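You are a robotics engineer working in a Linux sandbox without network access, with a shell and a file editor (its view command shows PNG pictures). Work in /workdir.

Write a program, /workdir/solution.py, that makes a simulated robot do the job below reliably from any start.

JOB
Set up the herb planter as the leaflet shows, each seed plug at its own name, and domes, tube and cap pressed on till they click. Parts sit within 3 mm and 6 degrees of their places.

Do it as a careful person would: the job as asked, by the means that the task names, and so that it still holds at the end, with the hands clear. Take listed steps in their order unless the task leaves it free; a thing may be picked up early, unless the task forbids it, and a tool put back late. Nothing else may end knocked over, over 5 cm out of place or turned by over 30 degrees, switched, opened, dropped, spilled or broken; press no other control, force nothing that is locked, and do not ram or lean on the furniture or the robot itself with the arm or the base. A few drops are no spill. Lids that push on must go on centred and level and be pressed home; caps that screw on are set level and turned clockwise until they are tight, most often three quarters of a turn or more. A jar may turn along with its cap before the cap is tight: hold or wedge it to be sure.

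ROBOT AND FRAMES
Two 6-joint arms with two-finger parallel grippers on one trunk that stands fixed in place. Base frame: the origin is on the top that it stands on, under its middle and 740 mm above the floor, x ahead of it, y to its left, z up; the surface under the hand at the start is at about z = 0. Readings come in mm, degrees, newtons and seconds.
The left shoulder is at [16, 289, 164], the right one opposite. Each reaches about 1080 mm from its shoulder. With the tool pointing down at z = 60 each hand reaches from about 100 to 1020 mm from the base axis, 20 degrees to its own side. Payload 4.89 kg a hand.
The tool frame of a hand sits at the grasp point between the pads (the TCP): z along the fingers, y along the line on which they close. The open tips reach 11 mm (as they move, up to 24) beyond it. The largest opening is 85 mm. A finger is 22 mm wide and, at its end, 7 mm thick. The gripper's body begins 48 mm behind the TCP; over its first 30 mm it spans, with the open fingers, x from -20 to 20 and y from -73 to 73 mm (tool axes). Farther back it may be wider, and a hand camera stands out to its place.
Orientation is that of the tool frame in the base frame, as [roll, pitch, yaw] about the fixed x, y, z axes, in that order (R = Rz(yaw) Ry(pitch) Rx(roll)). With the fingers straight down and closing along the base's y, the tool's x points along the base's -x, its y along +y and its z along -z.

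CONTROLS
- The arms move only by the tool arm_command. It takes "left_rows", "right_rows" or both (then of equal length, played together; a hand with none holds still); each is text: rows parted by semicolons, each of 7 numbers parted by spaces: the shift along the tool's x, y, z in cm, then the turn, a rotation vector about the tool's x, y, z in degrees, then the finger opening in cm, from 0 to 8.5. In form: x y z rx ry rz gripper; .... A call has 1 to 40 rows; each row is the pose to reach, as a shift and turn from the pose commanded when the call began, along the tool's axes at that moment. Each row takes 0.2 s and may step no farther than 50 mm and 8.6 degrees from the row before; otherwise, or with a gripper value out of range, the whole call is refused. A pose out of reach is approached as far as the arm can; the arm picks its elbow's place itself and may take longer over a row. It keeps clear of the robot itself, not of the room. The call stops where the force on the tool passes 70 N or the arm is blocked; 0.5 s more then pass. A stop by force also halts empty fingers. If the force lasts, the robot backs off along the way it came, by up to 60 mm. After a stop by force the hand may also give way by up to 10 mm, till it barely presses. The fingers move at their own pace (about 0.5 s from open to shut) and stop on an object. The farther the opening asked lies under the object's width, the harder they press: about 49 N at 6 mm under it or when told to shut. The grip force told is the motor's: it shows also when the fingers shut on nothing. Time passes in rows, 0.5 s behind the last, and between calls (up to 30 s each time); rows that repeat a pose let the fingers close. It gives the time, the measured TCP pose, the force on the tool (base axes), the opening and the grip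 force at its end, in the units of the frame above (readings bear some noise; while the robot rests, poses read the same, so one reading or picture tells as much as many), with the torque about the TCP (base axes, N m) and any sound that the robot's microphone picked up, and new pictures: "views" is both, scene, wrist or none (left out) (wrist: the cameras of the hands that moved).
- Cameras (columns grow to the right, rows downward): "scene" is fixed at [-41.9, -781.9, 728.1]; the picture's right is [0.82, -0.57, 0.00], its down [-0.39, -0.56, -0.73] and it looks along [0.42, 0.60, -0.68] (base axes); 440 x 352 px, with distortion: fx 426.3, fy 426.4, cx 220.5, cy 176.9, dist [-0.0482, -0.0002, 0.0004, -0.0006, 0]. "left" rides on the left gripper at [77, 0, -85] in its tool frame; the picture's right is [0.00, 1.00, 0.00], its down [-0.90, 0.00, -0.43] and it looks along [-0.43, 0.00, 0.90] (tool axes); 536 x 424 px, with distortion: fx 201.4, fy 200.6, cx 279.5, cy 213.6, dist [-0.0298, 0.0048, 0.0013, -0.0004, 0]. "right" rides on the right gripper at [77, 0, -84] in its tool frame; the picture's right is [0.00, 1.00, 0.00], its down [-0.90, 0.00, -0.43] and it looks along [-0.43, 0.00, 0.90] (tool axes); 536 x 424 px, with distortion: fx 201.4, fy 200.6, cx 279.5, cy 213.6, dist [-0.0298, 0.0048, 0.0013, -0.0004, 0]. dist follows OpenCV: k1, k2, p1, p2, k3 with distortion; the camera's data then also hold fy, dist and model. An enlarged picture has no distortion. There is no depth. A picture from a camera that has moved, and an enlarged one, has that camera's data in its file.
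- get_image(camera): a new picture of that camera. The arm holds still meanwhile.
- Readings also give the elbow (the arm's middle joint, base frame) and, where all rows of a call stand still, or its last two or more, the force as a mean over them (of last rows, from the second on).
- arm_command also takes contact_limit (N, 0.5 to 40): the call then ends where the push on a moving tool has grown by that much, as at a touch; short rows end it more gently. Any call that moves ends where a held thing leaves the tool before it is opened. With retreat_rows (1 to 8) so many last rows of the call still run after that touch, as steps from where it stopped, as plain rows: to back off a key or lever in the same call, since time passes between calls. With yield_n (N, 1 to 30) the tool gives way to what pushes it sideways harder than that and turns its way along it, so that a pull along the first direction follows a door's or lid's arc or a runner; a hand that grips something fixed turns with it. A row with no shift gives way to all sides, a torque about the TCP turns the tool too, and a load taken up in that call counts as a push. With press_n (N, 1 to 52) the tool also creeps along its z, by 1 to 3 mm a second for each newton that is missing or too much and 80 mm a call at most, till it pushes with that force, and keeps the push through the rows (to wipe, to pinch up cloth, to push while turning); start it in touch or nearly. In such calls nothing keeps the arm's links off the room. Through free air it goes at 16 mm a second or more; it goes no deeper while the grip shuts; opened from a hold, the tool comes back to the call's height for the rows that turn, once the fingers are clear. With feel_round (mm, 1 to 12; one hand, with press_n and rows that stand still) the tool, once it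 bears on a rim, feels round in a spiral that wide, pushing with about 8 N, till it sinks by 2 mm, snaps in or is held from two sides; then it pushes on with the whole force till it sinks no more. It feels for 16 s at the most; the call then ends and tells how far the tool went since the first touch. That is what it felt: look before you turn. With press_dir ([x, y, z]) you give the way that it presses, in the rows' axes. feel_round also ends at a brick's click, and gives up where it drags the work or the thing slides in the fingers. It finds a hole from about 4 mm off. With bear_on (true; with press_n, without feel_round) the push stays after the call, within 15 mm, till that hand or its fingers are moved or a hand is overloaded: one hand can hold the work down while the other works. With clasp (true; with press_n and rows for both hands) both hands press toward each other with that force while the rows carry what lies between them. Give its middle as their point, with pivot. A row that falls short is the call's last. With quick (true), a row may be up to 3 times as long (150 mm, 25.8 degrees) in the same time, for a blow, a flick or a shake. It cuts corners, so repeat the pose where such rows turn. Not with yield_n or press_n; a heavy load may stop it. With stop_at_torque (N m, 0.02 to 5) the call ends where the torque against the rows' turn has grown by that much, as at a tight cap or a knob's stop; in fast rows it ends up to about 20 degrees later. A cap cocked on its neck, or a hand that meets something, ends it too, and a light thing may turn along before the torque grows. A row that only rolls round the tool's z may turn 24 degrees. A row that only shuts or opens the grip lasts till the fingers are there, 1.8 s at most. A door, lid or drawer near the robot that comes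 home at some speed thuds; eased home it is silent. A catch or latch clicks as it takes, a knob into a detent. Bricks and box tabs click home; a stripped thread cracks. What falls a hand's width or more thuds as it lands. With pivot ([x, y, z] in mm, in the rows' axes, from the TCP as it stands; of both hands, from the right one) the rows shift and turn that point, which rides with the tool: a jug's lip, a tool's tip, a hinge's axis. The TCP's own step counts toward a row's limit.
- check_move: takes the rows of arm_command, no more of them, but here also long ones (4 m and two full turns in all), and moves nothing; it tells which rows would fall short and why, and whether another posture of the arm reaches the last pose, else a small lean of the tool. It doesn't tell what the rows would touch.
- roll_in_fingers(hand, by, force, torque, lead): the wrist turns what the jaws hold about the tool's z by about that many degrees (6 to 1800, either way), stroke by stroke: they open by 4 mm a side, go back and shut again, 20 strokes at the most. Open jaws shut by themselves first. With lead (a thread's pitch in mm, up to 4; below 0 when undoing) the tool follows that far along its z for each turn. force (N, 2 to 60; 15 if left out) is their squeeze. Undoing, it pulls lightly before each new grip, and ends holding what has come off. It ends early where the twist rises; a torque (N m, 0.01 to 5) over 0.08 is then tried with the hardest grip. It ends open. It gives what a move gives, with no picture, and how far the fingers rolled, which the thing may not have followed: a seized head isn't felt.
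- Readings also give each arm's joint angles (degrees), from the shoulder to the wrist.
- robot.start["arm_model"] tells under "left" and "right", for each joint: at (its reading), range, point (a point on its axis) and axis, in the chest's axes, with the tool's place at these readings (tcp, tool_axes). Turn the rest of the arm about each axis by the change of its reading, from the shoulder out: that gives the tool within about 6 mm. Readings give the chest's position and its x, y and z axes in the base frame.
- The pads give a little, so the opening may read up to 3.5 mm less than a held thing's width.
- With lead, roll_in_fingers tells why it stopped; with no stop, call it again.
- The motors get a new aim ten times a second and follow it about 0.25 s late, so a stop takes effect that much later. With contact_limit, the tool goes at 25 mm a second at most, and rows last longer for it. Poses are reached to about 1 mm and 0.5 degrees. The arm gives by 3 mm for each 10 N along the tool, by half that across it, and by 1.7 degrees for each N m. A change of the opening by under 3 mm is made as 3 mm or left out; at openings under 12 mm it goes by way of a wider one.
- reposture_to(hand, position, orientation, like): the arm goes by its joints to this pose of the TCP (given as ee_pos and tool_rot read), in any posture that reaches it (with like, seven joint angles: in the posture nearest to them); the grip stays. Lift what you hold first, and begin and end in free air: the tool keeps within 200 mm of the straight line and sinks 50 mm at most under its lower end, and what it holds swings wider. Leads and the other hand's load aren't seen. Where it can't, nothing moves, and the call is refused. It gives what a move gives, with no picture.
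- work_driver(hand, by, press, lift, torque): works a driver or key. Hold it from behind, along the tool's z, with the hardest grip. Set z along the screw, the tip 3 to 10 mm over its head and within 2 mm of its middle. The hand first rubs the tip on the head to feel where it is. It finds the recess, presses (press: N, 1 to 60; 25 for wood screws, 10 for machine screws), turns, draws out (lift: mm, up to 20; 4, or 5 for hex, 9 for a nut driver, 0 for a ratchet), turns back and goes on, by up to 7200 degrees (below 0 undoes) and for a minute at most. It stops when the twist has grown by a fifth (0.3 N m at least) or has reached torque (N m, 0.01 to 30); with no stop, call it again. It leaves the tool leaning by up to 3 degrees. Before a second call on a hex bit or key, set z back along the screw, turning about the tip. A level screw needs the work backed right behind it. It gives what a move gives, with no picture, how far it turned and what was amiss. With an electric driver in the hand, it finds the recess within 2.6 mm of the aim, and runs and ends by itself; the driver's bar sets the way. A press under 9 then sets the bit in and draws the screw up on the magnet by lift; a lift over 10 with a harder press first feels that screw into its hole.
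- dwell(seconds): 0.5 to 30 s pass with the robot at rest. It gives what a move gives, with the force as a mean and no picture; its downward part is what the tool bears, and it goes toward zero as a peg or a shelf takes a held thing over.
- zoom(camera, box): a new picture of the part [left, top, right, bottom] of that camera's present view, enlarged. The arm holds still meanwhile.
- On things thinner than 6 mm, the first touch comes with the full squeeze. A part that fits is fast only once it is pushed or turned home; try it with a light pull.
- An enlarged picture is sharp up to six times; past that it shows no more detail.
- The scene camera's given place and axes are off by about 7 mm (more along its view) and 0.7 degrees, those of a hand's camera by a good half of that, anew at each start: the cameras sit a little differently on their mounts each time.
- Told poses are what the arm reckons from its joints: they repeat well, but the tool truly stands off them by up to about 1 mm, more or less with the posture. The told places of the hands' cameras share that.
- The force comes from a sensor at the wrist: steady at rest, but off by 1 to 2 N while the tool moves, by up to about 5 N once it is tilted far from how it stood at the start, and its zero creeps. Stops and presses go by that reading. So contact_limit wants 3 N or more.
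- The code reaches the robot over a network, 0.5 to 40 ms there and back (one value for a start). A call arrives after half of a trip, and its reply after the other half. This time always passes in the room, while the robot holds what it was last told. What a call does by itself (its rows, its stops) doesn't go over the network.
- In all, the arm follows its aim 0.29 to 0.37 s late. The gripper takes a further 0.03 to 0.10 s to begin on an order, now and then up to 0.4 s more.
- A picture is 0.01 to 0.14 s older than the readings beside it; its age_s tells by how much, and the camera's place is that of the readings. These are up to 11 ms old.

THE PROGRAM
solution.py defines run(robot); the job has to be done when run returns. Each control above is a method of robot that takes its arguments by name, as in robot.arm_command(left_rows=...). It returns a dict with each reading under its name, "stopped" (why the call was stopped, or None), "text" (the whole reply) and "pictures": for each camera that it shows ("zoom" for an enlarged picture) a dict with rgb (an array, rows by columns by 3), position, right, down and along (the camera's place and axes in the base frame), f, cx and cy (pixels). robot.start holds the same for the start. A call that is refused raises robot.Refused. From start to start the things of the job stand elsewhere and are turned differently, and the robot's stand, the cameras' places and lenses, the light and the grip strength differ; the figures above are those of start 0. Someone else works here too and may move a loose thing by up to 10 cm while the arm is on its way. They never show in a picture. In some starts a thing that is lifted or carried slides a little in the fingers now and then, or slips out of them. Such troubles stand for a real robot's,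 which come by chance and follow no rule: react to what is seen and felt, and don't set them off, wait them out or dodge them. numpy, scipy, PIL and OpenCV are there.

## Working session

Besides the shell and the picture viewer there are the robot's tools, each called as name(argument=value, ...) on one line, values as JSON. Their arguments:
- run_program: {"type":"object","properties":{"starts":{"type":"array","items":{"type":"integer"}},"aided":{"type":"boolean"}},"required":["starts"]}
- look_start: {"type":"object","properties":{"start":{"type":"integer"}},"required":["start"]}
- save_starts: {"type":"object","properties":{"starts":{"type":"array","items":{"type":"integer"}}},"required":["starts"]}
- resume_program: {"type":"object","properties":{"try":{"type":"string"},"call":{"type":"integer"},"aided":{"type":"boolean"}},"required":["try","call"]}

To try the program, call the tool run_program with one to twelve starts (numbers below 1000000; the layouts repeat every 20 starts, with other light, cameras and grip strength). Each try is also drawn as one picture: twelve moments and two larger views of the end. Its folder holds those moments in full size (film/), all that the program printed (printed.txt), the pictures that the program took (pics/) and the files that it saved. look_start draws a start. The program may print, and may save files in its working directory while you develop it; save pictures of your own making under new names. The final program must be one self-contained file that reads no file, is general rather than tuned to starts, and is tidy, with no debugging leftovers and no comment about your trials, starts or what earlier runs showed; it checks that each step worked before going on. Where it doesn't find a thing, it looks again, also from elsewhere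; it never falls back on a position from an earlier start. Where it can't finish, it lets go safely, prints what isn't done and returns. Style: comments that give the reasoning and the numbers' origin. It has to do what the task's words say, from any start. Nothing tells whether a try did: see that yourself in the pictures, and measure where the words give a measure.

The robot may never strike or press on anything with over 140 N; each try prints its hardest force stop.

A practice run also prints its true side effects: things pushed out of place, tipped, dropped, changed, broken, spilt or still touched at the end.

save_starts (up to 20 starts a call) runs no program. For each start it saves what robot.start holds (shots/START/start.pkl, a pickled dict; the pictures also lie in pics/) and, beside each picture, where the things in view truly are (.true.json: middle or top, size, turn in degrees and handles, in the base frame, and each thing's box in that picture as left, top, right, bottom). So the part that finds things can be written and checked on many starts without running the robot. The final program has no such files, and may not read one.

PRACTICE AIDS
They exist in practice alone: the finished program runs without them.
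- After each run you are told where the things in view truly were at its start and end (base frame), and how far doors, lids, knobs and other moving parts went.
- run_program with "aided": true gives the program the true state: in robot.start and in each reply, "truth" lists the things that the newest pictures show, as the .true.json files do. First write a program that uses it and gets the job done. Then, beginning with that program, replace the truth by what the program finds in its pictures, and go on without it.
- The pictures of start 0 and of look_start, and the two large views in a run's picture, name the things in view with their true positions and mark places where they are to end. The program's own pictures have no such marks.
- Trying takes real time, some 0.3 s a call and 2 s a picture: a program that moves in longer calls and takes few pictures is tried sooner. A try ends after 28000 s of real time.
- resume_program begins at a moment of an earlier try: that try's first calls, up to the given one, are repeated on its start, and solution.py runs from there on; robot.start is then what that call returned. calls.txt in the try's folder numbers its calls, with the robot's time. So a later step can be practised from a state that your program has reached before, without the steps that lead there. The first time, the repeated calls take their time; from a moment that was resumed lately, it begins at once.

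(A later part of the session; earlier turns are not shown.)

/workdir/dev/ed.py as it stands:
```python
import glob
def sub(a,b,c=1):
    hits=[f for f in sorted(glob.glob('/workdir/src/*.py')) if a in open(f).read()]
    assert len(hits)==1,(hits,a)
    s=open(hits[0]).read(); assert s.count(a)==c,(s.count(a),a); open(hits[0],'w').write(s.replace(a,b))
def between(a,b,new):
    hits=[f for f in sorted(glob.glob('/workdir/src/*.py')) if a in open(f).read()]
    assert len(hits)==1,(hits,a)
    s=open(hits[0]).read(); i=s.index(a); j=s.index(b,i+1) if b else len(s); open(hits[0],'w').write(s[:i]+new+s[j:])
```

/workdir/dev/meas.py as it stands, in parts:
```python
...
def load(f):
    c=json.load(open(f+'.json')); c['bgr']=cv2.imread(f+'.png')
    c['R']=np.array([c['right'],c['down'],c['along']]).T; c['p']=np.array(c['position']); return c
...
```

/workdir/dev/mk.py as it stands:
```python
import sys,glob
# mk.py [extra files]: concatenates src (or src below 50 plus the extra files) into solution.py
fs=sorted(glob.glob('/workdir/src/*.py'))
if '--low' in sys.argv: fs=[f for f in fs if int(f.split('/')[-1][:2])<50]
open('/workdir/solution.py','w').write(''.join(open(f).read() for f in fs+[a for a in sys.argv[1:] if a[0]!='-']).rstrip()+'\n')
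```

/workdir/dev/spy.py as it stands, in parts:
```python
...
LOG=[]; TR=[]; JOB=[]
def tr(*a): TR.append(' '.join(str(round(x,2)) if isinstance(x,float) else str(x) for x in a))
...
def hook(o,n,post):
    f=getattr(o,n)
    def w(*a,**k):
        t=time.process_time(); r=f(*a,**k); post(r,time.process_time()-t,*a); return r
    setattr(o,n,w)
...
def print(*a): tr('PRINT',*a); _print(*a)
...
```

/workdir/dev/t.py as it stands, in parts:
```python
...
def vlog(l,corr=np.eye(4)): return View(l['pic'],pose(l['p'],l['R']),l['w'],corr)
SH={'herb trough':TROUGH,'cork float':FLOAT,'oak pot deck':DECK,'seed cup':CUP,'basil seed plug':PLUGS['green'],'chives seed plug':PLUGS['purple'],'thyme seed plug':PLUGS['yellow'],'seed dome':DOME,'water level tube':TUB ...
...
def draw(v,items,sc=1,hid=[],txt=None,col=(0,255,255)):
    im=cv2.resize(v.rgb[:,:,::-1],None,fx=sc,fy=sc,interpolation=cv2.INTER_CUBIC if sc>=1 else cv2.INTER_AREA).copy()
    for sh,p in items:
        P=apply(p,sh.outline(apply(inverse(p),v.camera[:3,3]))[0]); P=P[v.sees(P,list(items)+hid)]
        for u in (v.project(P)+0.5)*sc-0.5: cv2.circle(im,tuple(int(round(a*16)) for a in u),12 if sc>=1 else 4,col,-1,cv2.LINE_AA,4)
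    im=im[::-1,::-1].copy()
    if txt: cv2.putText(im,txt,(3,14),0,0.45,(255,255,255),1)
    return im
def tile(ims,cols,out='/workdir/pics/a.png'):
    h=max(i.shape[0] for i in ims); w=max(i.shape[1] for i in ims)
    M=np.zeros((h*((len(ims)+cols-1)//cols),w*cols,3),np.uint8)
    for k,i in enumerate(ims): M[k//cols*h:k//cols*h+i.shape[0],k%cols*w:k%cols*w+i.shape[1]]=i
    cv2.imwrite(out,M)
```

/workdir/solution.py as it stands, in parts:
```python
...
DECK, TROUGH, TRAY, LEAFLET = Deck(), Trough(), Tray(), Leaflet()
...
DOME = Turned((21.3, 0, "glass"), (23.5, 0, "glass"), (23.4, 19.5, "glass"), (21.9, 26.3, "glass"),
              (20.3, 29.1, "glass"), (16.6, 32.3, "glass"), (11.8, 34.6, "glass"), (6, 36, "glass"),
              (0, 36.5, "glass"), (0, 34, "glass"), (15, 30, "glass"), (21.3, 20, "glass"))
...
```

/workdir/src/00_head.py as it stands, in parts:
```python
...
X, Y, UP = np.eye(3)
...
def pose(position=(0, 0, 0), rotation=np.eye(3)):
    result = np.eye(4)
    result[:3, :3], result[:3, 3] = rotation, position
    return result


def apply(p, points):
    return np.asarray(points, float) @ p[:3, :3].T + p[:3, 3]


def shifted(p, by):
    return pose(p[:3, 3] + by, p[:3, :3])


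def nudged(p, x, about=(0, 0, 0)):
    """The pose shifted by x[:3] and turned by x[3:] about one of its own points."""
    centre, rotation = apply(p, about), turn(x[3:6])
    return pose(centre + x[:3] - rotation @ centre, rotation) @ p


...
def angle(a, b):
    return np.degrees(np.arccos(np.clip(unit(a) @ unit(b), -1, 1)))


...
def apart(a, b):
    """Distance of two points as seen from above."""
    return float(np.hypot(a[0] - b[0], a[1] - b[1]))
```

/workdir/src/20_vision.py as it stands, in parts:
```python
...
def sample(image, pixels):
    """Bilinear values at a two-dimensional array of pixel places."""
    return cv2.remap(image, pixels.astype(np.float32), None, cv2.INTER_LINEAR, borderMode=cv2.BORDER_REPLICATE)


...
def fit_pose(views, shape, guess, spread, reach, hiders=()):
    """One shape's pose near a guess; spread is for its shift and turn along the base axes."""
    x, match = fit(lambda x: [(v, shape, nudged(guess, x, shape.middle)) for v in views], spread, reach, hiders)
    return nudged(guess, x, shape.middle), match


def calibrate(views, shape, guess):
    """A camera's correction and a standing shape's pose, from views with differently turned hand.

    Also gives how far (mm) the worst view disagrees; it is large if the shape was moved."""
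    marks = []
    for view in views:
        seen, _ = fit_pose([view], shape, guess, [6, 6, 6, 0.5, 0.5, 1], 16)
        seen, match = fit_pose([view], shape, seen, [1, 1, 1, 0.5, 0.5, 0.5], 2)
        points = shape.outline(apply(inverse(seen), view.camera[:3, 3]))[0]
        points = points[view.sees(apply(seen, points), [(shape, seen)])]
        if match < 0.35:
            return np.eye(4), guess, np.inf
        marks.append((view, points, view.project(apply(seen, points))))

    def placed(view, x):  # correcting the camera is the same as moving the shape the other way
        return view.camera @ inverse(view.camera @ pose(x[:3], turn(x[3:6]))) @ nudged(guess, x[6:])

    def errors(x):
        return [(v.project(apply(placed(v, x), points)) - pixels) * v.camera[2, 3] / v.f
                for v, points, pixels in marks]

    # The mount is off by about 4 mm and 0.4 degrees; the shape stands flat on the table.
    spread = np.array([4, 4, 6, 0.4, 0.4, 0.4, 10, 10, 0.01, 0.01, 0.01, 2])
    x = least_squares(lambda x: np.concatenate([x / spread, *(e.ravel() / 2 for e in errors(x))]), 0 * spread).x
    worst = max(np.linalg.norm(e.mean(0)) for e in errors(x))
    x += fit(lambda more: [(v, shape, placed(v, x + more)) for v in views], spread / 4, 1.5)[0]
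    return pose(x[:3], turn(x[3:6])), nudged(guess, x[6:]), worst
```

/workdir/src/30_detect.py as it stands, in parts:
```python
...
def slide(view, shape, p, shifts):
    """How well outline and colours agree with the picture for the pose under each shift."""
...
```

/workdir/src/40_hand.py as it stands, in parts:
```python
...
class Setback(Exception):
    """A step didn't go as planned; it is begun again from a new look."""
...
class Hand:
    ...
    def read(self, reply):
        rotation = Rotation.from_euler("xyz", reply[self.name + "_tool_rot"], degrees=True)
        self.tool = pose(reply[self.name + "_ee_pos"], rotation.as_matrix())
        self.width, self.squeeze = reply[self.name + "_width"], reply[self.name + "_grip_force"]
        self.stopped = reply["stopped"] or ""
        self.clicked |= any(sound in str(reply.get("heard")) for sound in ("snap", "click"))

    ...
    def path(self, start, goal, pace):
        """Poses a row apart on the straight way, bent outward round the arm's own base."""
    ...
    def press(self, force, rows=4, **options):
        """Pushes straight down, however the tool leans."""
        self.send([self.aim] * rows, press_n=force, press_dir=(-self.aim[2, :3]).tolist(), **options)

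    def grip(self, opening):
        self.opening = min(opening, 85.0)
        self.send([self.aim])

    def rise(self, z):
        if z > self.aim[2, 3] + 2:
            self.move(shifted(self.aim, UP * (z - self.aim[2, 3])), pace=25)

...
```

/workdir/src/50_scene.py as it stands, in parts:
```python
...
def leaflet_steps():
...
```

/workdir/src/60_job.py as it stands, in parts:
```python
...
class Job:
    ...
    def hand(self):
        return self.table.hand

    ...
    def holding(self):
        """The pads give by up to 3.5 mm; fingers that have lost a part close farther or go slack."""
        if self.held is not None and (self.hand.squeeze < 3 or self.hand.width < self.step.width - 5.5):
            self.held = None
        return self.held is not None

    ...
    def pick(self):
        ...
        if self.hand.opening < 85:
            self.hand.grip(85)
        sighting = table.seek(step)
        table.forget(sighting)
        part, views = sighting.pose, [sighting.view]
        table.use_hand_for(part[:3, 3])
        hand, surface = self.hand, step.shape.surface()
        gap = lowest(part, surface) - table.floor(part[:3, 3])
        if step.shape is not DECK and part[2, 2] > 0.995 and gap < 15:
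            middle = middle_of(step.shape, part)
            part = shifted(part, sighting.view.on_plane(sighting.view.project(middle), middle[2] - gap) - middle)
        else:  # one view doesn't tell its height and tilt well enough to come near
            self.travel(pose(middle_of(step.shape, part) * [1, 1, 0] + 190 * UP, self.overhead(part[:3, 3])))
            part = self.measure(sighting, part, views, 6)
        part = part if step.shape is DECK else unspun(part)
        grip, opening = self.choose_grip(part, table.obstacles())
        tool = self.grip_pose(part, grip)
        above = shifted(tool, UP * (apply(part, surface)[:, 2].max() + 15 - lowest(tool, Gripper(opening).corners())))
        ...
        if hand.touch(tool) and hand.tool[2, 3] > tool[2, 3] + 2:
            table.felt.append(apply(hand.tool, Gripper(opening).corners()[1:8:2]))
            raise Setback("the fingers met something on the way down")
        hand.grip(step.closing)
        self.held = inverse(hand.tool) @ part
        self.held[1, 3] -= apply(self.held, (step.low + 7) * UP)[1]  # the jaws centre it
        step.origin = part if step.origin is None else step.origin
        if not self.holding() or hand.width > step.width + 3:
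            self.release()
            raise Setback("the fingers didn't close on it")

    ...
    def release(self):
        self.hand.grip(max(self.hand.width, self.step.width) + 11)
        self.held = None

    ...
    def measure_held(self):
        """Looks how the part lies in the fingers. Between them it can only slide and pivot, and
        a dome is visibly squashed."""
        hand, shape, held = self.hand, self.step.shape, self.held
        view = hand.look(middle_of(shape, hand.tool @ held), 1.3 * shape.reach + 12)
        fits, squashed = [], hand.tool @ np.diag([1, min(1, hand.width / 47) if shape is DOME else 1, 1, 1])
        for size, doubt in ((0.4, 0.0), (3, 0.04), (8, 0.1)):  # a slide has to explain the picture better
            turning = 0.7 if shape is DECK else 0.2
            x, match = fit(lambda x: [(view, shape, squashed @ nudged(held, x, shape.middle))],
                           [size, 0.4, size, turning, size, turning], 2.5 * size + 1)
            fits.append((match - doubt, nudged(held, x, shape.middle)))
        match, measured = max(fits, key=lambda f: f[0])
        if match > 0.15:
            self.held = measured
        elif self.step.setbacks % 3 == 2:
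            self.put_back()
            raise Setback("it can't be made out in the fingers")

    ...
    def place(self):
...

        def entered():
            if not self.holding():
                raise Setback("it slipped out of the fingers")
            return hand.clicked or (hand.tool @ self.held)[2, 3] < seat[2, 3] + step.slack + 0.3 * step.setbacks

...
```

```bash
cd /workdir && python - <<'E'
exec(open('/workdir/dev/ed.py').read())
sub('''        seen, _ = fit_pose([view], shape, guess, [6, 6, 6, 0.5, 0.5, 1], 16)
''','''        seen = shifted(guess, shifts[slide(view, shape, guess, shifts).argmax()])
        seen, _ = fit_pose([view], shape, seen, [2, 2, 4, 0.5, 0.5, 1], 8)
''')
sub('''    marks = []
    for view in views:''','''    marks = []
    shifts = np.array(list(itertools.product(range(-32, 33, 2), range(-32, 33, 2), (-10, -5, 0, 5, 10))), float)
    for view in views:''')
sub('spread = np.array([4, 4, 6, 0.4, 0.4, 0.4, 10,','spread = np.array([5, 5, 6, 0.5, 0.5, 0.5, 10,')
sub('about 4 mm and 0.4 degrees','about 5 mm and 0.5 degrees')
between('        fits, squashed = [], hand.tool','        match, measured = max','''        squash, fits = (1 - hand.width / self.step.width) / 2 if shape is DOME else 0, []

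        def model(x):
            return [(view, shape, hand.tool @ np.diag([1, 1 - squash * (1 + x[6]), 1, 1]) @ nudged(held, x, shape.middle))]

        for size, doubt in ((0.4, 0.0), (3, 0.04), (8, 0.1)):  # a slide has to explain the picture better
            turning = 0.7 if shape is DECK else 0.2
            x, match = fit(model, [size, 0.4, size, turning, size, turning, squash > 0], 2.5 * size + 1.5)
            fits.append((match - doubt, nudged(held, x, shape.middle)))
''')
E
cat > dev/e3.py <<'E'
exec(open('/workdir/dev/t.py').read())
import types
st={s.name:s for s in leaflet_steps()}
for run in sorted(glob.glob('/workdir/runs/'+sys.argv[1])):
    L=pickle.load(open(f'{run}/log.pkl','rb')); seen=set()
    for k,l in enumerate(L):
        if 'measure_held' not in l['tag'] or sys.argv[2] not in l['tag'] or l['tag'] in seen: continue
        seen.add(l['tag'])
        s=st[l['tag'].split(' place')[0]]; shape=s.shape
        v=vlog(l,l['corr']); tool=pose(l['p'],l['R']); held=l['held']
        T=[t for t in l['truth'] if SH.get(t['name']) is shape and apart(t['centre'],l['p'])<40 and t['centre'][2]>l['p'][2]-60]
        if not T: continue
        tc=apply(inverse(tool),T[0]['centre'])
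        J=types.SimpleNamespace(step=s,held=held,hand=types.SimpleNamespace(tool=tool,width=l['w'],look=lambda *a:v))
        ms=[]; _f=fit
        def fit(*a):
            r=_f(*a); ms.append(round(r[1],2)); return r
        Job.measure_held(J); fit=_f
        e=apply(J.held,shape.middle)-tc; tl=angle((tool@J.held)[:3,2],UP)
        if np.abs(e).max()>1.2 or abs(tl-T[0]['tilt'])>1.5 or len(sys.argv)>3: print(run[-9:],k,s.name,l['w'],'prior',(apply(held,shape.middle)-tc).round(1),'now',e.round(1),T[0]['tilt'],round(tl,1),ms)
E
python dev/e3.py "01[45]_*" dome
```

```text
14_start7 61 dome 1 46.0 prior [0.5 0.9 0.3] now [0.8 1.3 0.2] 0 0.0 [0.86, 0.86, 0.86]
14_start7 65 dome 2 43.3 prior [ 0.   0.8 -0.2] now [-0.1  1.2 -0.4] 0 0.2 [0.84, 0.84, 0.84]
5_start12 66 dome 2 44.3 prior [-0.3  0.4  1.7] now [-0.5  0.5  1.2] 0 0.3 [0.75, 0.79, 0.78]
```

```bash
cd /workdir && python - <<'E'
exec(open('/workdir/dev/ed.py').read())
sub('''        if step.shape is not DECK and part[2, 2] > 0.995 and gap < 15:
''','''        if step.shape is not DECK and part[2, 2] > 0.995 and gap < 15 and step.origin is None:
''')
between('        def entered():','        self.release()\n        hand.rise(seat','''        def proud():
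            if not self.holding():
                raise Setback("it slipped out of the fingers")
            return 0 if hand.clicked else (hand.tool @ self.held)[2, 3] - seat[2, 3]

        if step.clicks or (step.shape is DECK and proud() > step.slack):
            hand.press(8)  # enough to slide down a lead-in, too little to slide through the fingers
            if proud() > step.slack:
                hand.press(10, rows=3, feel_round=3)
            hand.press(2, rows=3)
        if proud() > step.slack + 1.5 + 0.5 * step.setbacks:
            raise Setback("it caught on the rim of its seat")
''')
E
cat > dev/drop.py <<'E'


# ---- development: artificial drops
import random as _r
_move=Hand.move; DROPS={}
def _dmove(h,goal,opening=None,pace=35.0):
    j=JOB[0] if JOB else None
    if j and not DROPS:
        R=_r.Random(repr(h.robot.start['pictures']['left']['f'])+'a'); DROPS['R']=R
        for s in R.sample(j.steps,4): DROPS[s.name]=R.uniform(0.1,1)
        tr('DROPS',DROPS)
    if j and j.held is not None and j.step.name in DROPS and apart(goal[:3,3],h.aim[:3,3])>90:
        f=DROPS.pop(j.step.name); P=h.path(h.aim,goal,pace); P=P[:max(2,round(f*len(P)))][:38]
        rows=h.rows(P+[P[-1]])[h.name+'_rows'].split('; ')
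        rows=[r if k<len(rows)-3 else r.rsplit(' ',1)[0]+' %.2f'%((j.step.width+5)/10) for k,r in enumerate(rows)]
        h.read(h.robot.arm_command(**{h.name+'_rows':'; '.join(rows)})); h.aim=P[-1]; h.grip(h.opening)
        raise Setback('DROPPED')
    return _move(h,goal,opening,pace)
Hand.move=_dmove
E
cat >> dev/spy.py <<'E'
def _truth(r,t,T,*a):
    if LOG and LOG[-1]['truth'] and JOB[0].step and JOB[0].step.setbacks:
        tr('     TRUTH',*['%s %s %d;'%(t['name'].split()[0 if 'plug' in t['name'] else -1],np.array(t['centre']).astype(int),t['tilt']) for t in LOG[-1]['truth'] if 'tilt' in t and (t['tilt']>8 or JOB[0].step.name.split()[0 if JOB[0].step.name[-1] in '123' else -1] in t['name'])])
hook(Table,'note_parts',_truth)
E
python dev/mk.py dev/spy.py dev/drop.py && python -c "import solution"
```

```text
(no output)
```

run_program(starts=[2,11,13,14,15,16,17,19], aided=true)

```text
start 2: the program ran to its end; ended at 499 s after 378 calls; force stops 0; side effects: none; picture: runs/016_start2/film.png
truly, at the start (base frame, mm): herb trough middle [407.0, -132.0, 40.0], turned -173.0 degrees; cork float middle [300.0, 122.0, 53.0], turned -89.0 degrees; oak pot deck middle [565.0, 229.0, 17.0], turned -152.0 degrees; seed cup middle [387.0, 289.0, 35.0], turned -89.0 degrees; basil seed plug middle [291.0, -465.0, 29.0], turned -123.0 degrees; seed cup middle [389.0, 207.0, 35.0], turned -89.0 degrees; chives seed plug middle [296.0, -278.0, 29.0], turned -162.0 degrees; seed cup middle [517.0, -19.0, 31.0], turned -162.0 degrees; thyme seed plug middle [295.0, -385.0, 29.0], turned -43.0 degrees; seed dome middle [393.0, -309.0, 22.0], turned -93.0 degrees; seed dome middle [390.0, -389.0, 22.0], turned -93.0 degrees; seed dome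 middle [386.0, -469.0, 22.0], turned -93.0 degrees; water level tube middle [297.0, 272.0, 32.0], turned -89.0 degrees; filler cap middle [490.0, -394.0, 13.0], turned -93.0 degrees; herb planter leaflet middle [675.0, -98.0, 133.0], turned -90.0 degrees; first herb planter tray middle [394.0, 204.0, 8.0], turned -89.0 degrees
truly, at the end (base frame, mm): herb trough middle [407.0, -132.0, 40.0], turned -173.0 degrees; cork float middle [318.0, -143.0, 65.0], turned -98.0 degrees; oak pot deck middle [407.0, -132.0, 76.0], turned -173.0 degrees; seed cup middle [429.0, -130.0, 71.0], turned -83.0 degrees; basil seed plug middle [350.0, -318.0, 18.0], turned -143.0 degrees; seed cup middle [491.0, -122.0, 71.0], turned -83.0 degrees; chives seed plug middle [296.0, -277.0, 29.0], turned -162.0 degrees; seed cup middle [368.0, -138.0, 71.0], turned -135.0 degrees; thyme seed plug middle [295.0, -385.0, 29.0], turned -43.0 degrees; seed dome middle [393.0, -309.0, 22.0], turned -93.0 degrees; seed dome middle [390.0, -389.0, 22.0], turned -93.0 degrees; seed dome middle [386.0, -469.0, 22.0], turned -93.0 degrees; water level tube middle [297.0, 272.0, 32.0], turned -89.0 degrees; filler cap middle [490.0, -394.0, 13.0], turned -93.0 degrees; blue t-shirt middle [399.0, 455.0, 39.0], its own corners (two of the hem, then the upper outer ends) [[403.0, 378.0, 7.0], [372.0, 461.0, 2.0], [499.0, 475.0, 1.0], [327.0, 399.0, 3.0]], the middle of its top edge [474.0, 516.0, 7.0], 15% lying open; second herb planter tray middle [390.0, -389.0, 6.0], turned -93.0 degrees
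float: DROPPED
green plug: DROPPED
green plug: the fingers met something on the way down
green plug: the fingers met something on the way down
green plug: the fingers met something on the way down
green plug: the fingers met something on the way down
green plug: the fingers met something on the way down
green plug: the fingers met something on the way down
green plug: the fingers met something on the way down
green plug: the fingers met something on the way down
green plug: the fingers met something on the way down
Not done: green plug, purple plug, yellow plug, dome 1, dome 2, dome 3, tube, cap

start 11: the program ran to its end; ended at 867 s after 498 calls; force stops 0; side effects: none; picture: runs/016_start11/film.png
truly, at the start (base frame, mm): herb trough middle [318.0, -109.0, 40.0], turned 168.0 degrees; cork float middle [263.0, 55.0, 53.0], turned -85.0 degrees; oak pot deck middle [456.0, 162.0, 22.0], turned -75.0 degrees; seed cup middle [340.0, 227.0, 35.0], turned -85.0 degrees; basil seed plug middle [265.0, -531.0, 29.0], turned -118.0 degrees; seed cup middle [346.0, 145.0, 35.0], turned -85.0 degrees; chives seed plug middle [253.0, -220.0, 25.0], turned -91.0 degrees; seed cup middle [353.0, 63.0, 35.0], turned -85.0 degrees; thyme seed plug middle [262.0, -451.0, 29.0], turned -38.0 degrees; seed dome middle [333.0, -242.0, 18.0], turned -97.0 degrees; seed dome middle [357.0, -448.0, 22.0], turned -88.0 degrees; seed dome middle [360.0, -528.0, 22.0], turned -88.0 degrees; water level tube middle [251.0, 205.0, 32.0], turned -85.0 degrees; filler cap middle [457.0, -444.0, 13.0], turned -88.0 degrees; first herb planter tray middle [352.0, 142.0, 8.0], turned -85.0 degrees; herb planter leaflet middle [641.0, -158.0, 133.0], turned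 -90.0 degrees
truly, at the end (base frame, mm): herb trough middle [318.0, -109.0, 40.0], turned 168.0 degrees; oak pot deck middle [319.0, -109.0, 76.0], turned 168.0 degrees; seed cup middle [279.0, -100.0, 71.0], turned -86.0 degrees; seed cup middle [341.0, -114.0, 71.0], turned -88.0 degrees; seed cup middle [401.0, -126.0, 71.0], turned -67.0 degrees; thyme seed plug middle [280.0, -99.0, 87.0], turned 26.0 degrees; seed dome middle [341.0, -114.0, 114.0], turned -88.0 degrees; seed dome middle [355.0, -448.0, 22.0], turned -160.0 degrees; seed dome middle [401.0, -126.0, 114.0], turned -39.0 degrees; water level tube middle [251.0, 205.0, 32.0], turned -85.0 degrees; filler cap middle [457.0, -444.0, 13.0], turned -88.0 degrees; blue t-shirt middle [349.0, 406.0, 39.0], its own corners (two of the hem, then the upper outer ends) [[353.0, 328.0, 7.0], [322.0, 411.0, 2.0], [448.0, 425.0, 1.0], [277.0, 349.0, 3.0]], the middle of its top edge [424.0, 466.0, 7.0], 15% lying open; second herb planter tray middle [357.0, -448.0, 6.0], turned -88.0 degrees
float: DROPPED
deck: the left hand stopped short: stopped in row 5 (left hand): the held thing left the tool; the commanded pose is now the 
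cup 2: it isn't where it was seen
green plug: DROPPED
dome 3: DROPPED
dome 3: it caught on the rim of its seat
dome 3: it caught on the rim of its seat
dome 3: it caught on the rim of its seat
dome 3: it caught on the rim of its seat
dome 3: it caught on the rim of its seat
dome 3: it caught on the rim of its seat
dome 3: it caught on the rim of its seat
dome 3: it caught on the rim of its seat
dome 3: it caught on the rim of its seat
Not done: dome 3, tube, cap

start 13: the program ran to its end; ended at 767 s after 469 calls; force stops 0; side effects: none; picture: runs/016_start13/film.png
truly, at the start (base frame, mm): herb trough middle [357.0, -58.0, 40.0], turned -17.0 degrees; cork float middle [305.0, 175.0, 53.0], turned -90.0 degrees; oak pot deck middle [520.0, 185.0, 22.0], turned 100.0 degrees; seed cup middle [395.0, 340.0, 35.0], turned -90.0 degrees; basil seed plug middle [308.0, -421.0, 29.0], turned -119.0 degrees; seed cup middle [395.0, 258.0, 35.0], turned -90.0 degrees; chives seed plug middle [306.0, -225.0, 29.0], turned 43.0 degrees; seed cup middle [367.0, 158.0, 35.0], turned -148.0 degrees; thyme seed plug middle [307.0, -341.0, 29.0], turned -39.0 degrees; seed dome middle [401.0, -260.0, 22.0], turned -89.0 degrees; seed dome middle [402.0, -340.0, 22.0], turned -89.0 degrees; seed dome middle [403.0, -420.0, 22.0], turned -89.0 degrees; water level tube middle [305.0, 325.0, 32.0], turned -90.0 degrees; filler cap middle [502.0, -338.0, 13.0], turned -89.0 degrees; herb planter leaflet middle [693.0, -65.0, 133.0], turned -91.0 degrees; second herb planter tray middle [402.0, -340.0, 6.0], turned -89.0 degrees
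truly, at the end (base frame, mm): herb trough middle [357.0, -58.0, 40.0], turned -17.0 degrees; cork float middle [443.0, -84.0, 65.0], turned -89.0 degrees; oak pot deck middle [358.0, -58.0, 76.0], turned -17.0 degrees; seed cup middle [397.0, -69.0, 71.0], turned -90.0 degrees; seed cup middle [278.0, -34.0, 71.0], turned -96.0 degrees; seed cup middle [336.0, -52.0, 71.0], turned -145.0 degrees; thyme seed plug middle [398.0, -68.0, 87.0], turned 2.0 degrees; seed dome middle [278.0, -34.0, 114.0], turned -85.0 degrees; seed dome middle [336.0, -52.0, 114.0], turned -66.0 degrees; seed dome middle [403.0, -420.0, 22.0], turned -135.0 degrees; water level tube middle [305.0, 325.0, 32.0], turned -90.0 degrees; filler cap middle [502.0, -338.0, 13.0], turned -89.0 degrees; blue t-shirt middle [399.0, 505.0, 39.0], its own corners (two of the hem, then the upper outer ends) [[403.0, 428.0, 7.0], [372.0, 511.0, 2.0], [499.0, 525.0, 1.0], [327.0, 449.0, 3.0]], the middle of its top edge [474.0, 566.0, 7.0], 15% lying open; second herb planter tray middle [402.0, -340.0, 6.0], turned -89.0 degrees
float: DROPPED
green plug: DROPPED
dome 3: DROPPED
dome 3: it isn't where it was seen
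dome 3: it caught on the rim of its seat
dome 3: it caught on the rim of its seat
dome 3: it caught on the rim of its seat
dome 3: it caught on the rim of its seat
dome 3: it caught on the rim of its seat
dome 3: it caught on the rim of its seat
dome 3: it caught on the rim of its seat
dome 3: it caught on the rim of its seat
Not done: dome 3, tube, cap

start 14: the program ran to its end; ended at 825 s after 471 calls; force stops 0; side effects: none; picture: runs/016_start14/film.png
truly, at the start (base frame, mm): herb trough middle [324.0, -25.0, 40.0], turned -173.0 degrees; cork float middle [205.0, 238.0, 53.0], turned -90.0 degrees; oak pot deck middle [458.0, 343.0, 18.0], turned 147.0 degrees; seed cup middle [294.0, 404.0, 35.0], turned -90.0 degrees; basil seed plug middle [202.0, -390.0, 29.0], turned -118.0 degrees; seed cup middle [294.0, 322.0, 35.0], turned -90.0 degrees; chives seed plug middle [143.0, -107.0, 25.0], turned -130.0 degrees; seed cup middle [370.0, 117.0, 31.0], turned 110.0 degrees; thyme seed plug middle [199.0, -310.0, 29.0], turned -38.0 degrees; seed dome middle [302.0, -199.0, 22.0], turned -71.0 degrees; seed dome middle [294.0, -306.0, 22.0], turned -88.0 degrees; seed dome middle [297.0, -386.0, 22.0], turned -88.0 degrees; water level tube middle [204.0, 388.0, 32.0], turned -90.0 degrees; filler cap middle [394.0, -302.0, 13.0], turned -88.0 degrees; herb planter leaflet middle [589.0, 13.0, 133.0], turned -89.0 degrees; blue t-shirt middle [299.0, 555.0, 39.0], its own corners (two of the hem, then the upper outer ends) [[303.0, 478.0, 7.0], [272.0, 561.0, 2.0], [399.0, 575.0, 1.0], [227.0, 499.0, 3.0]], the middle of its top edge [374.0, 616.0, 7.0], 15% lying open
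truly, at the end (base frame, mm): herb trough middle [324.0, -25.0, 40.0], turned -173.0 degrees; cork float middle [235.0, -37.0, 65.0], turned -98.0 degrees; oak pot deck middle [325.0, -26.0, 76.0], turned -173.0 degrees; seed cup middle [409.0, -15.0, 71.0], turned 177.0 degrees; seed cup middle [348.0, -23.0, 71.0], turned -69.0 degrees; seed cup middle [285.0, -31.0, 71.0], turned 130.0 degrees; thyme seed plug middle [285.0, -32.0, 87.0], turned -56.0 degrees; seed dome middle [348.0, -23.0, 114.0], turned -140.0 degrees; seed dome middle [293.0, -308.0, 22.0], turned -95.0 degrees; seed dome middle [409.0, -15.0, 114.0], turned -91.0 degrees; filler cap middle [394.0, -302.0, 13.0], turned -88.0 degrees; blue t-shirt middle [299.0, 555.0, 39.0], its own corners (two of the hem, then the upper outer ends) [[303.0, 478.0, 7.0], [272.0, 561.0, 2.0], [399.0, 575.0, 1.0], [227.0, 499.0, 3.0]], the middle of its top edge [374.0, 616.0, 7.0], 15% lying open
float: DROPPED
green plug: DROPPED
dome 3: DROPPED
dome 3: it caught on the rim of its seat
dome 3: it caught on the rim of its seat
dome 3: it caught on the rim of its seat
dome 3: it caught on the rim of its seat
dome 3: it caught on the rim of its seat
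dome 3: it caught on the rim of its seat
dome 3: it caught on the rim of its seat
dome 3: it caught on the rim of its seat
dome 3: it caught on the rim of its seat
Not done: dome 3, tube, cap

start 15: the program ran to its end; ended at 679 s after 461 calls; force stops 0; side effects: none; picture: runs/016_start15/film.png
truly, at the start (base frame, mm): herb trough middle [355.0, -103.0, 40.0], turned -169.0 degrees; cork float middle [289.0, 135.0, 53.0], turned -91.0 degrees; oak pot deck middle [485.0, 212.0, 22.0], turned -91.0 degrees; seed cup middle [381.0, 298.0, 35.0], turned -91.0 degrees; basil seed plug middle [306.0, -482.0, 29.0], turned -118.0 degrees; seed cup middle [380.0, 216.0, 35.0], turned -91.0 degrees; chives seed plug middle [260.0, -306.0, 29.0], turned 76.0 degrees; seed cup middle [480.0, 20.0, 31.0], turned 100.0 degrees; thyme seed plug middle [303.0, -403.0, 29.0], turned -38.0 degrees; seed dome middle [408.0, -309.0, 22.0], turned -68.0 degrees; seed dome middle [398.0, -398.0, 22.0], turned -88.0 degrees; seed dome middle [401.0, -478.0, 22.0], turned -88.0 degrees; water level tube middle [291.0, 285.0, 32.0], turned -91.0 degrees; filler cap middle [498.0, -394.0, 13.0], turned -88.0 degrees; first herb planter tray middle [385.0, 213.0, 8.0], turned -91.0 degrees; blue t-shirt middle [399.0, 455.0, 39.0], its own corners (two of the hem, then the upper outer ends) [[403.0, 378.0, 7.0], [372.0, 461.0, 2.0], [499.0, 475.0, 1.0], [327.0, 399.0, 3.0]], the middle of its top edge [474.0, 516.0, 7.0], 15% lying open
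truly, at the end (base frame, mm): herb trough middle [355.0, -103.0, 40.0], turned -169.0 degrees; cork float middle [266.0, -120.0, 65.0], turned -106.0 degrees; oak pot deck middle [354.0, -102.0, 76.0], turned -169.0 degrees; seed cup middle [376.0, -98.0, 71.0], turned -70.0 degrees; seed cup middle [437.0, -86.0, 71.0], turned -70.0 degrees; seed cup middle [316.0, -110.0, 71.0], turned 111.0 degrees; seed dome middle [316.0, -110.0, 114.0], turned -138.0 degrees; seed dome middle [376.0, -98.0, 114.0], turned -57.0 degrees; seed dome middle [437.0, -86.0, 114.0], turned -59.0 degrees; water level tube middle [266.0, -119.0, 100.0], turned -90.0 degrees; filler cap middle [266.0, -119.0, 128.0], turned -53.0 degrees; blue t-shirt middle [399.0, 455.0, 39.0], its own corners (two of the hem, then the upper outer ends) [[403.0, 378.0, 7.0], [372.0, 461.0, 2.0], [499.0, 475.0, 1.0], [327.0, 399.0, 3.0]], the middle of its top edge [474.0, 516.0, 7.0], 15% lying open; second herb planter tray middle [398.0, -398.0, 6.0], turned -88.0 degrees
float: DROPPED
green plug: DROPPED
dome 2: it isn't where it was seen
dome 3: DROPPED
cap: DROPPED
The planter is set up.

start 16: the program ran to its end; ended at 702 s after 462 calls; force stops 0; side effects: none; picture: runs/016_start16/film.png
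truly, at the start (base frame, mm): herb trough middle [373.0, -81.0, 40.0], turned -89.0 degrees; cork float middle [305.0, 125.0, 53.0], turned -90.0 degrees; oak pot deck middle [500.0, 205.0, 22.0], turned -90.0 degrees; seed cup middle [395.0, 290.0, 35.0], turned -90.0 degrees; basil seed plug middle [296.0, -490.0, 29.0], turned -118.0 degrees; seed cup middle [395.0, 208.0, 35.0], turned -90.0 degrees; chives seed plug middle [256.0, -197.0, 25.0], turned -41.0 degrees; seed cup middle [427.0, 117.0, 35.0], turned -95.0 degrees; thyme seed plug middle [294.0, -410.0, 29.0], turned -38.0 degrees; seed dome middle [403.0, -305.0, 22.0], turned 131.0 degrees; seed dome middle [389.0, -406.0, 22.0], turned -88.0 degrees; seed dome middle [391.0, -486.0, 22.0], turned -88.0 degrees; water level tube middle [305.0, 275.0, 32.0], turned -90.0 degrees; filler cap middle [488.0, -403.0, 13.0], turned -88.0 degrees; blue t-shirt middle [399.0, 455.0, 39.0], its own corners (two of the hem, then the upper outer ends) [[403.0, 378.0, 7.0], [372.0, 461.0, 2.0], [499.0, 475.0, 1.0], [327.0, 399.0, 3.0]], the middle of its top edge [474.0, 516.0, 7.0], 15% lying open; first herb planter tray middle [400.0, 205.0, 8.0], turned -90.0 degrees
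truly, at the end (base frame, mm): herb trough middle [373.0, -81.0, 40.0], turned -89.0 degrees; cork float middle [374.0, -171.0, 65.0], turned -92.0 degrees; oak pot deck middle [373.0, -81.0, 76.0], turned -89.0 degrees; seed cup middle [374.0, -121.0, 71.0], turned -120.0 degrees; seed cup middle [372.0, 3.0, 71.0], turned -99.0 degrees; seed cup middle [372.0, -60.0, 71.0], turned -124.0 degrees; seed dome middle [372.0, 3.0, 114.0], turned 92.0 degrees; seed dome middle [374.0, -121.0, 114.0], turned 8.0 degrees; seed dome middle [372.0, -60.0, 114.0], turned -35.0 degrees; water level tube middle [374.0, -171.0, 100.0], turned -139.0 degrees; filler cap middle [374.0, -171.0, 128.0], turned -49.0 degrees; blue t-shirt middle [399.0, 455.0, 39.0], its own corners (two of the hem, then the upper outer ends) [[403.0, 378.0, 7.0], [372.0, 461.0, 2.0], [499.0, 475.0, 1.0], [327.0, 399.0, 3.0]], the middle of its top edge [474.0, 516.0, 7.0], 15% lying open; second herb planter tray middle [389.0, -406.0, 6.0], turned -88.0 degrees
float: DROPPED
green plug: it isn't where it was seen
green plug: DROPPED
dome 3: DROPPED
cap: DROPPED
The planter is set up.

start 17: the program ran to its end; ended at 823 s after 492 calls; force stops 0; side effects: none; picture: runs/016_start17/film.png
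truly, at the start (base frame, mm): herb trough middle [362.0, -116.0, 40.0], turned 6.0 degrees; cork float middle [250.0, 80.0, 53.0], turned -91.0 degrees; oak pot deck middle [513.0, 186.0, 17.0], turned 141.0 degrees; seed cup middle [342.0, 243.0, 35.0], turned -91.0 degrees; basil seed plug middle [250.0, -519.0, 29.0], turned -116.0 degrees; seed cup middle [341.0, 161.0, 35.0], turned -91.0 degrees; chives seed plug middle [216.0, -213.0, 25.0], turned 78.0 degrees; seed cup middle [459.0, 43.0, 35.0], turned 146.0 degrees; thyme seed plug middle [245.0, -439.0, 29.0], turned -36.0 degrees; seed dome middle [331.0, -332.0, 22.0], turned -77.0 degrees; seed dome middle [340.0, -433.0, 22.0], turned -86.0 degrees; seed dome middle [345.0, -513.0, 22.0], turned -86.0 degrees; water level tube middle [252.0, 230.0, 32.0], turned -91.0 degrees; filler cap middle [440.0, -427.0, 13.0], turned -86.0 degrees; herb planter leaflet middle [631.0, -157.0, 133.0], turned -90.0 degrees; second herb planter tray middle [340.0, -433.0, 6.0], turned -86.0 degrees
truly, at the end (base frame, mm): herb trough middle [362.0, -116.0, 40.0], turned 6.0 degrees; cork float middle [451.0, -106.0, 65.0], turned -84.0 degrees; oak pot deck middle [362.0, -116.0, 76.0], turned 7.0 degrees; seed cup middle [279.0, -125.0, 71.0], turned -84.0 degrees; seed cup middle [340.0, -118.0, 71.0], turned -83.0 degrees; seed cup middle [402.0, -111.0, 71.0], turned 173.0 degrees; thyme seed plug middle [403.0, -110.0, 87.0], turned 18.0 degrees; seed dome middle [340.0, -118.0, 114.0], turned -131.0 degrees; seed dome middle [336.0, -433.0, 22.0], turned 120.0 degrees; seed dome middle [279.0, -125.0, 114.0], turned -30.0 degrees; water level tube middle [252.0, 230.0, 32.0], turned -91.0 degrees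; filler cap middle [440.0, -427.0, 13.0], turned -86.0 degrees; blue t-shirt middle [349.0, 406.0, 39.0], its own corners (two of the hem, then the upper outer ends) [[353.0, 328.0, 7.0], [322.0, 411.0, 2.0], [448.0, 425.0, 1.0], [277.0, 349.0, 3.0]], the middle of its top edge [424.0, 466.0, 7.0], 15% lying open; second herb planter tray middle [340.0, -433.0, 6.0], turned -86.0 degrees
float: DROPPED
green plug: DROPPED
green plug: the fingers met something on the way down
dome 3: DROPPED
dome 3: it caught on the rim of its seat
dome 3: it caught on the rim of its seat
dome 3: it caught on the rim of its seat
dome 3: it caught on the rim of its seat
dome 3: it caught on the rim of its seat
dome 3: it caught on the rim of its seat
dome 3: it caught on the rim of its seat
dome 3: it caught on the rim of its seat
dome 3: it caught on the rim of its seat
Not done: dome 3, tube, cap

start 19: the program ran to its end; ended at 799 s after 476 calls; force stops 0; side effects: none; picture: runs/016_start19/film.png
truly, at the start (base frame, mm): herb trough middle [378.0, -88.0, 40.0], turned -95.0 degrees; cork float middle [305.0, 125.0, 53.0], turned -90.0 degrees; oak pot deck middle [523.0, 138.0, 22.0], turned 84.0 degrees; seed cup middle [395.0, 290.0, 35.0], turned -90.0 degrees; basil seed plug middle [286.0, -468.0, 29.0], turned -125.0 degrees; seed cup middle [395.0, 208.0, 35.0], turned -90.0 degrees; chives seed plug middle [259.0, -284.0, 29.0], turned -165.0 degrees; seed cup middle [492.0, -115.0, 31.0], turned 136.0 degrees; thyme seed plug middle [294.0, -388.0, 29.0], turned -45.0 degrees; seed dome middle [406.0, -304.0, 22.0], turned -83.0 degrees; seed dome middle [388.0, -397.0, 22.0], turned -95.0 degrees; seed dome middle [381.0, -477.0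, 22.0], turned -95.0 degrees; water level tube middle [305.0, 275.0, 32.0], turned -90.0 degrees; filler cap middle [488.0, -407.0, 13.0], turned -95.0 degrees; herb planter leaflet middle [685.0, -172.0, 133.0], turned -91.0 degrees; first herb planter tray middle [400.0, 205.0, 8.0], turned -90.0 degrees
truly, at the end (base frame, mm): herb trough middle [378.0, -88.0, 40.0], turned -95.0 degrees; cork float middle [369.0, -177.0, 65.0], turned -28.0 degrees; oak pot deck middle [377.0, -87.0, 76.0], turned -95.0 degrees; seed cup middle [379.0, -65.0, 71.0], turned -124.0 degrees; seed cup middle [385.0, -3.0, 71.0], turned -105.0 degrees; seed cup middle [372.0, -125.0, 71.0], turned 160.0 degrees; thyme seed plug middle [372.0, -124.0, 87.0], turned -18.0 degrees; seed dome middle [379.0, -65.0, 114.0], turned -94.0 degrees; seed dome middle [387.0, -397.0, 22.0], turned -65.0 degrees; water level tube middle [305.0, 275.0, 32.0], turned -90.0 degrees; filler cap middle [488.0, -407.0, 13.0], turned -95.0 degrees; blue t-shirt middle [399.0, 455.0, 39.0], its own corners (two of the hem, then the upper outer ends) [[403.0, 378.0, 7.0], [372.0, 461.0, 2.0], [499.0, 475.0, 1.0], [327.0, 399.0, 3.0]], the middle of its top edge [474.0, 516.0, 7.0], 15% lying open; second herb planter tray middle [388.0, -397.0, 6.0], turned -95.0 degrees
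float: DROPPED
cup 3: it isn't where it was seen
green plug: DROPPED
dome 3: DROPPED
dome 3: it caught on the rim of its seat
dome 3: it caught on the rim of its seat
dome 3: it caught on the rim of its seat
dome 3: it caught on the rim of its seat
dome 3: it caught on the rim of its seat
dome 3: it caught on the rim of its seat
dome 3: it caught on the rim of its seat
dome 3: it caught on the rim of its seat
dome 3: it caught on the rim of its seat
Not done: dome 3, tube, cap
```

```bash
cd /workdir; grep -h DROPS runs/016_start2/trace.txt | cut -c40-200; for r in 2 11 13 14 15 16 17 19; do echo "== $r"; awk '/PRINT.*(DROPPED|left the tool)/{p=1; s=$2" "$3} p&&/TRUTH/{print s, substr($0,11,150); p=0}' runs/016_start$r/trace.txt; done
```

```text
56210533d2b0>, 'float': 0.5693867163354941, 'dome 3': 0.8964399277587447, 'green plug': 0.4972400401007503, 'cap': 0.1714494168664638}
== 2
float: DROPPED  float [322  15  49] 0;
green plug:  basil [ 350 -318   18] 90; chives [ 296 -278   29] 0; thyme [ 295 -385   29] 0;
== 11
float: DROPPED  float [260  84  15] 97;
deck: the  deck [453 161  22] 0;
green plug:  basil [ 331 -383   29] 0; chives [ 253 -220   25] 0; thyme [ 262 -451   29] 0;
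dome 3:  dome [ 341 -114  114] 0; dome [ 347 -291   19] 172; dome [ 401 -126  114] 0;
== 13
float: DROPPED  float [389  47  49] 0;
green plug:  basil [ 311 -268   29] 0; chives [ 306 -225   29] 0; thyme [ 307 -341   29] 0;
dome 3:  dome [278 -34 114] 0; dome [336 -52 114] 0; dome [ 399 -143   20] 160;
== 14
float: DROPPED  float [232 123  49] 0;
green plug:  basil [ 299 -250   29] 0; chives [ 143 -107   25] 0; thyme [ 199 -310   29] 0;
dome 3:  dome [348 -24 114] 0; dome [ 323 -145   18] 180; dome [409 -15 114] 0;
== 15
float: DROPPED  float [296  33  49] 0;
green plug:  basil [ 361 -357   29] 0; chives [ 260 -306   29] 0; thyme [ 303 -403   29] 0;
dome 3:  dome [ 379 -191   18] 0; dome [377 -98 114] 0; dome [438 -86 114] 0;
cap: DROPPED  cap [ 496 -392   13] 0;
== 16
float: DROPPED  float [363  -4  65] 0;
green plug:  basil [ 356 -316   18] 90; chives [ 256 -197   25] 0; thyme [ 294 -410   29] 0;
dome 3:  dome [372   3 114] 0; dome [ 399 -185  100] 1; dome [373 -60 114] 0;
cap: DROPPED  cap [ 474 -395   13] 0;
== 17
float: DROPPED  float [364 -16  49] 0;
green plug:  basil [ 300 -430   18] 90; chives [ 216 -213   25] 0; thyme [ 245 -439   29] 0;
dome 3:  dome [ 340 -118  114] 0; dome [ 444 -251   18] 180; dome [ 279 -125  114] 0;
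== 19
float: DROPPED  float [276  14  11] 97;
green plug:  basil [ 334 -303   29] 0; chives [ 259 -284   29] 0; thyme [ 294 -388   29] 0;
dome 3:  dome [379 -65 114] 0; dome [ 574 -239   22] 135; dome [385  -3 114] 0;
```

```bash
cd /workdir && cat > dev/e8.py <<'E'
exec(open('/workdir/dev/t.py').read())
ims=[]
for r in (11,13,14,19):
    L=pickle.load(open(f'/workdir/runs/016_start{r}/log.pkl','rb'))
    ks=[k for k,l in enumerate(L) if l['tag'].startswith('dome 3')]
    print(r,[(k,L[k]['tag'][7:20]) for k in ks[:9]])
    m=[k for k in ks if 'pick/measure' in L[k]['tag']]; h=[k for k in ks if 'held' in L[k]['tag']]
    for k in (m[1]-1,m[-1],h[0]): ims.append(draw(vlog(L[k]),[],0.75,txt=f'{r} {k}'))
tile([ims[i*3+j] for j in range(3) for i in range(4)],4)
E
python dev/e8.py;  n=$(grep -n "PRINT.*met some" runs/016_start2/trace.txt | head -1 | cut -d: -f1); sed -n $((n-14)),$((n+60))p runs/016_start2/trace.txt | grep "part\|touch" | cut -c1-170
```

```text
11 [(78, 'pick/seek/ove'), (79, 'pick/measure/'), (80, 'pick/seek/ove'), (81, 'pick/measure/'), (82, 'pick/measure/'), (83, 'place/sight_s'), (84, 'place/measure'), (85, 'place/sight_s'), (86, 'place/measure')]
13 [(73, 'pick/seek/ove'), (74, 'pick/measure/'), (75, 'pick/seek/ove'), (76, 'pick/measure/'), (77, 'pick/measure/'), (78, 'pick/seek/ove'), (79, 'pick/measure/'), (80, 'pick/measure/'), (81, 'place/sight_s')]
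14 [(75, 'pick/seek/ove'), (76, 'pick/measure/'), (77, 'pick/seek/ove'), (78, 'pick/measure/'), (79, 'pick/measure/'), (80, 'place/sight_s'), (81, 'place/measure'), (82, 'place/sight_s'), (83, 'place/measure')]
19 [(74, 'pick/seek/ove'), (75, 'pick/measure/'), (76, 'pick/seek/ove'), (77, 'pick/measure/'), (78, 'pick/measure/'), (79, 'place/sight_s'), (80, 'place/measure'), (81, 'place/sight_s'), (82, 'place/measure')]
     part [ 364.5 -335.6   16.6] 89.72
210 326.3 green plug pick/touch [330.2, -290.0, 43.3] [-180.0, 31.8, 127.4] F [1.4, 0.4, -0.4] w 45.1 0.1   stopped in row 7 (right hand): the force on the tool changed b
     part [ 365.2 -334.9   17. ] 89.73
     part [ 364.7 -335.2   16.8] 89.87
231 346.7 green plug pick/touch [329.5, -289.9, 43.2] [-179.7, 31.6, 127.8] F [1.2, 0.5, -0.6] w 45.1 0.2   stopped in row 7 (right hand): the force on the tool changed b
     part [ 365.  -335.    16.8] 89.44
     part [ 364.7 -335.2   16.5] 89.76
252 367.4 green plug pick/touch [329.9, -289.9, 43.2] [-179.9, 31.7, 127.6] F [2.2, 0.6, -0.9] w 45.1 0.0   stopped in row 7 (right hand): the force on the tool changed b
```

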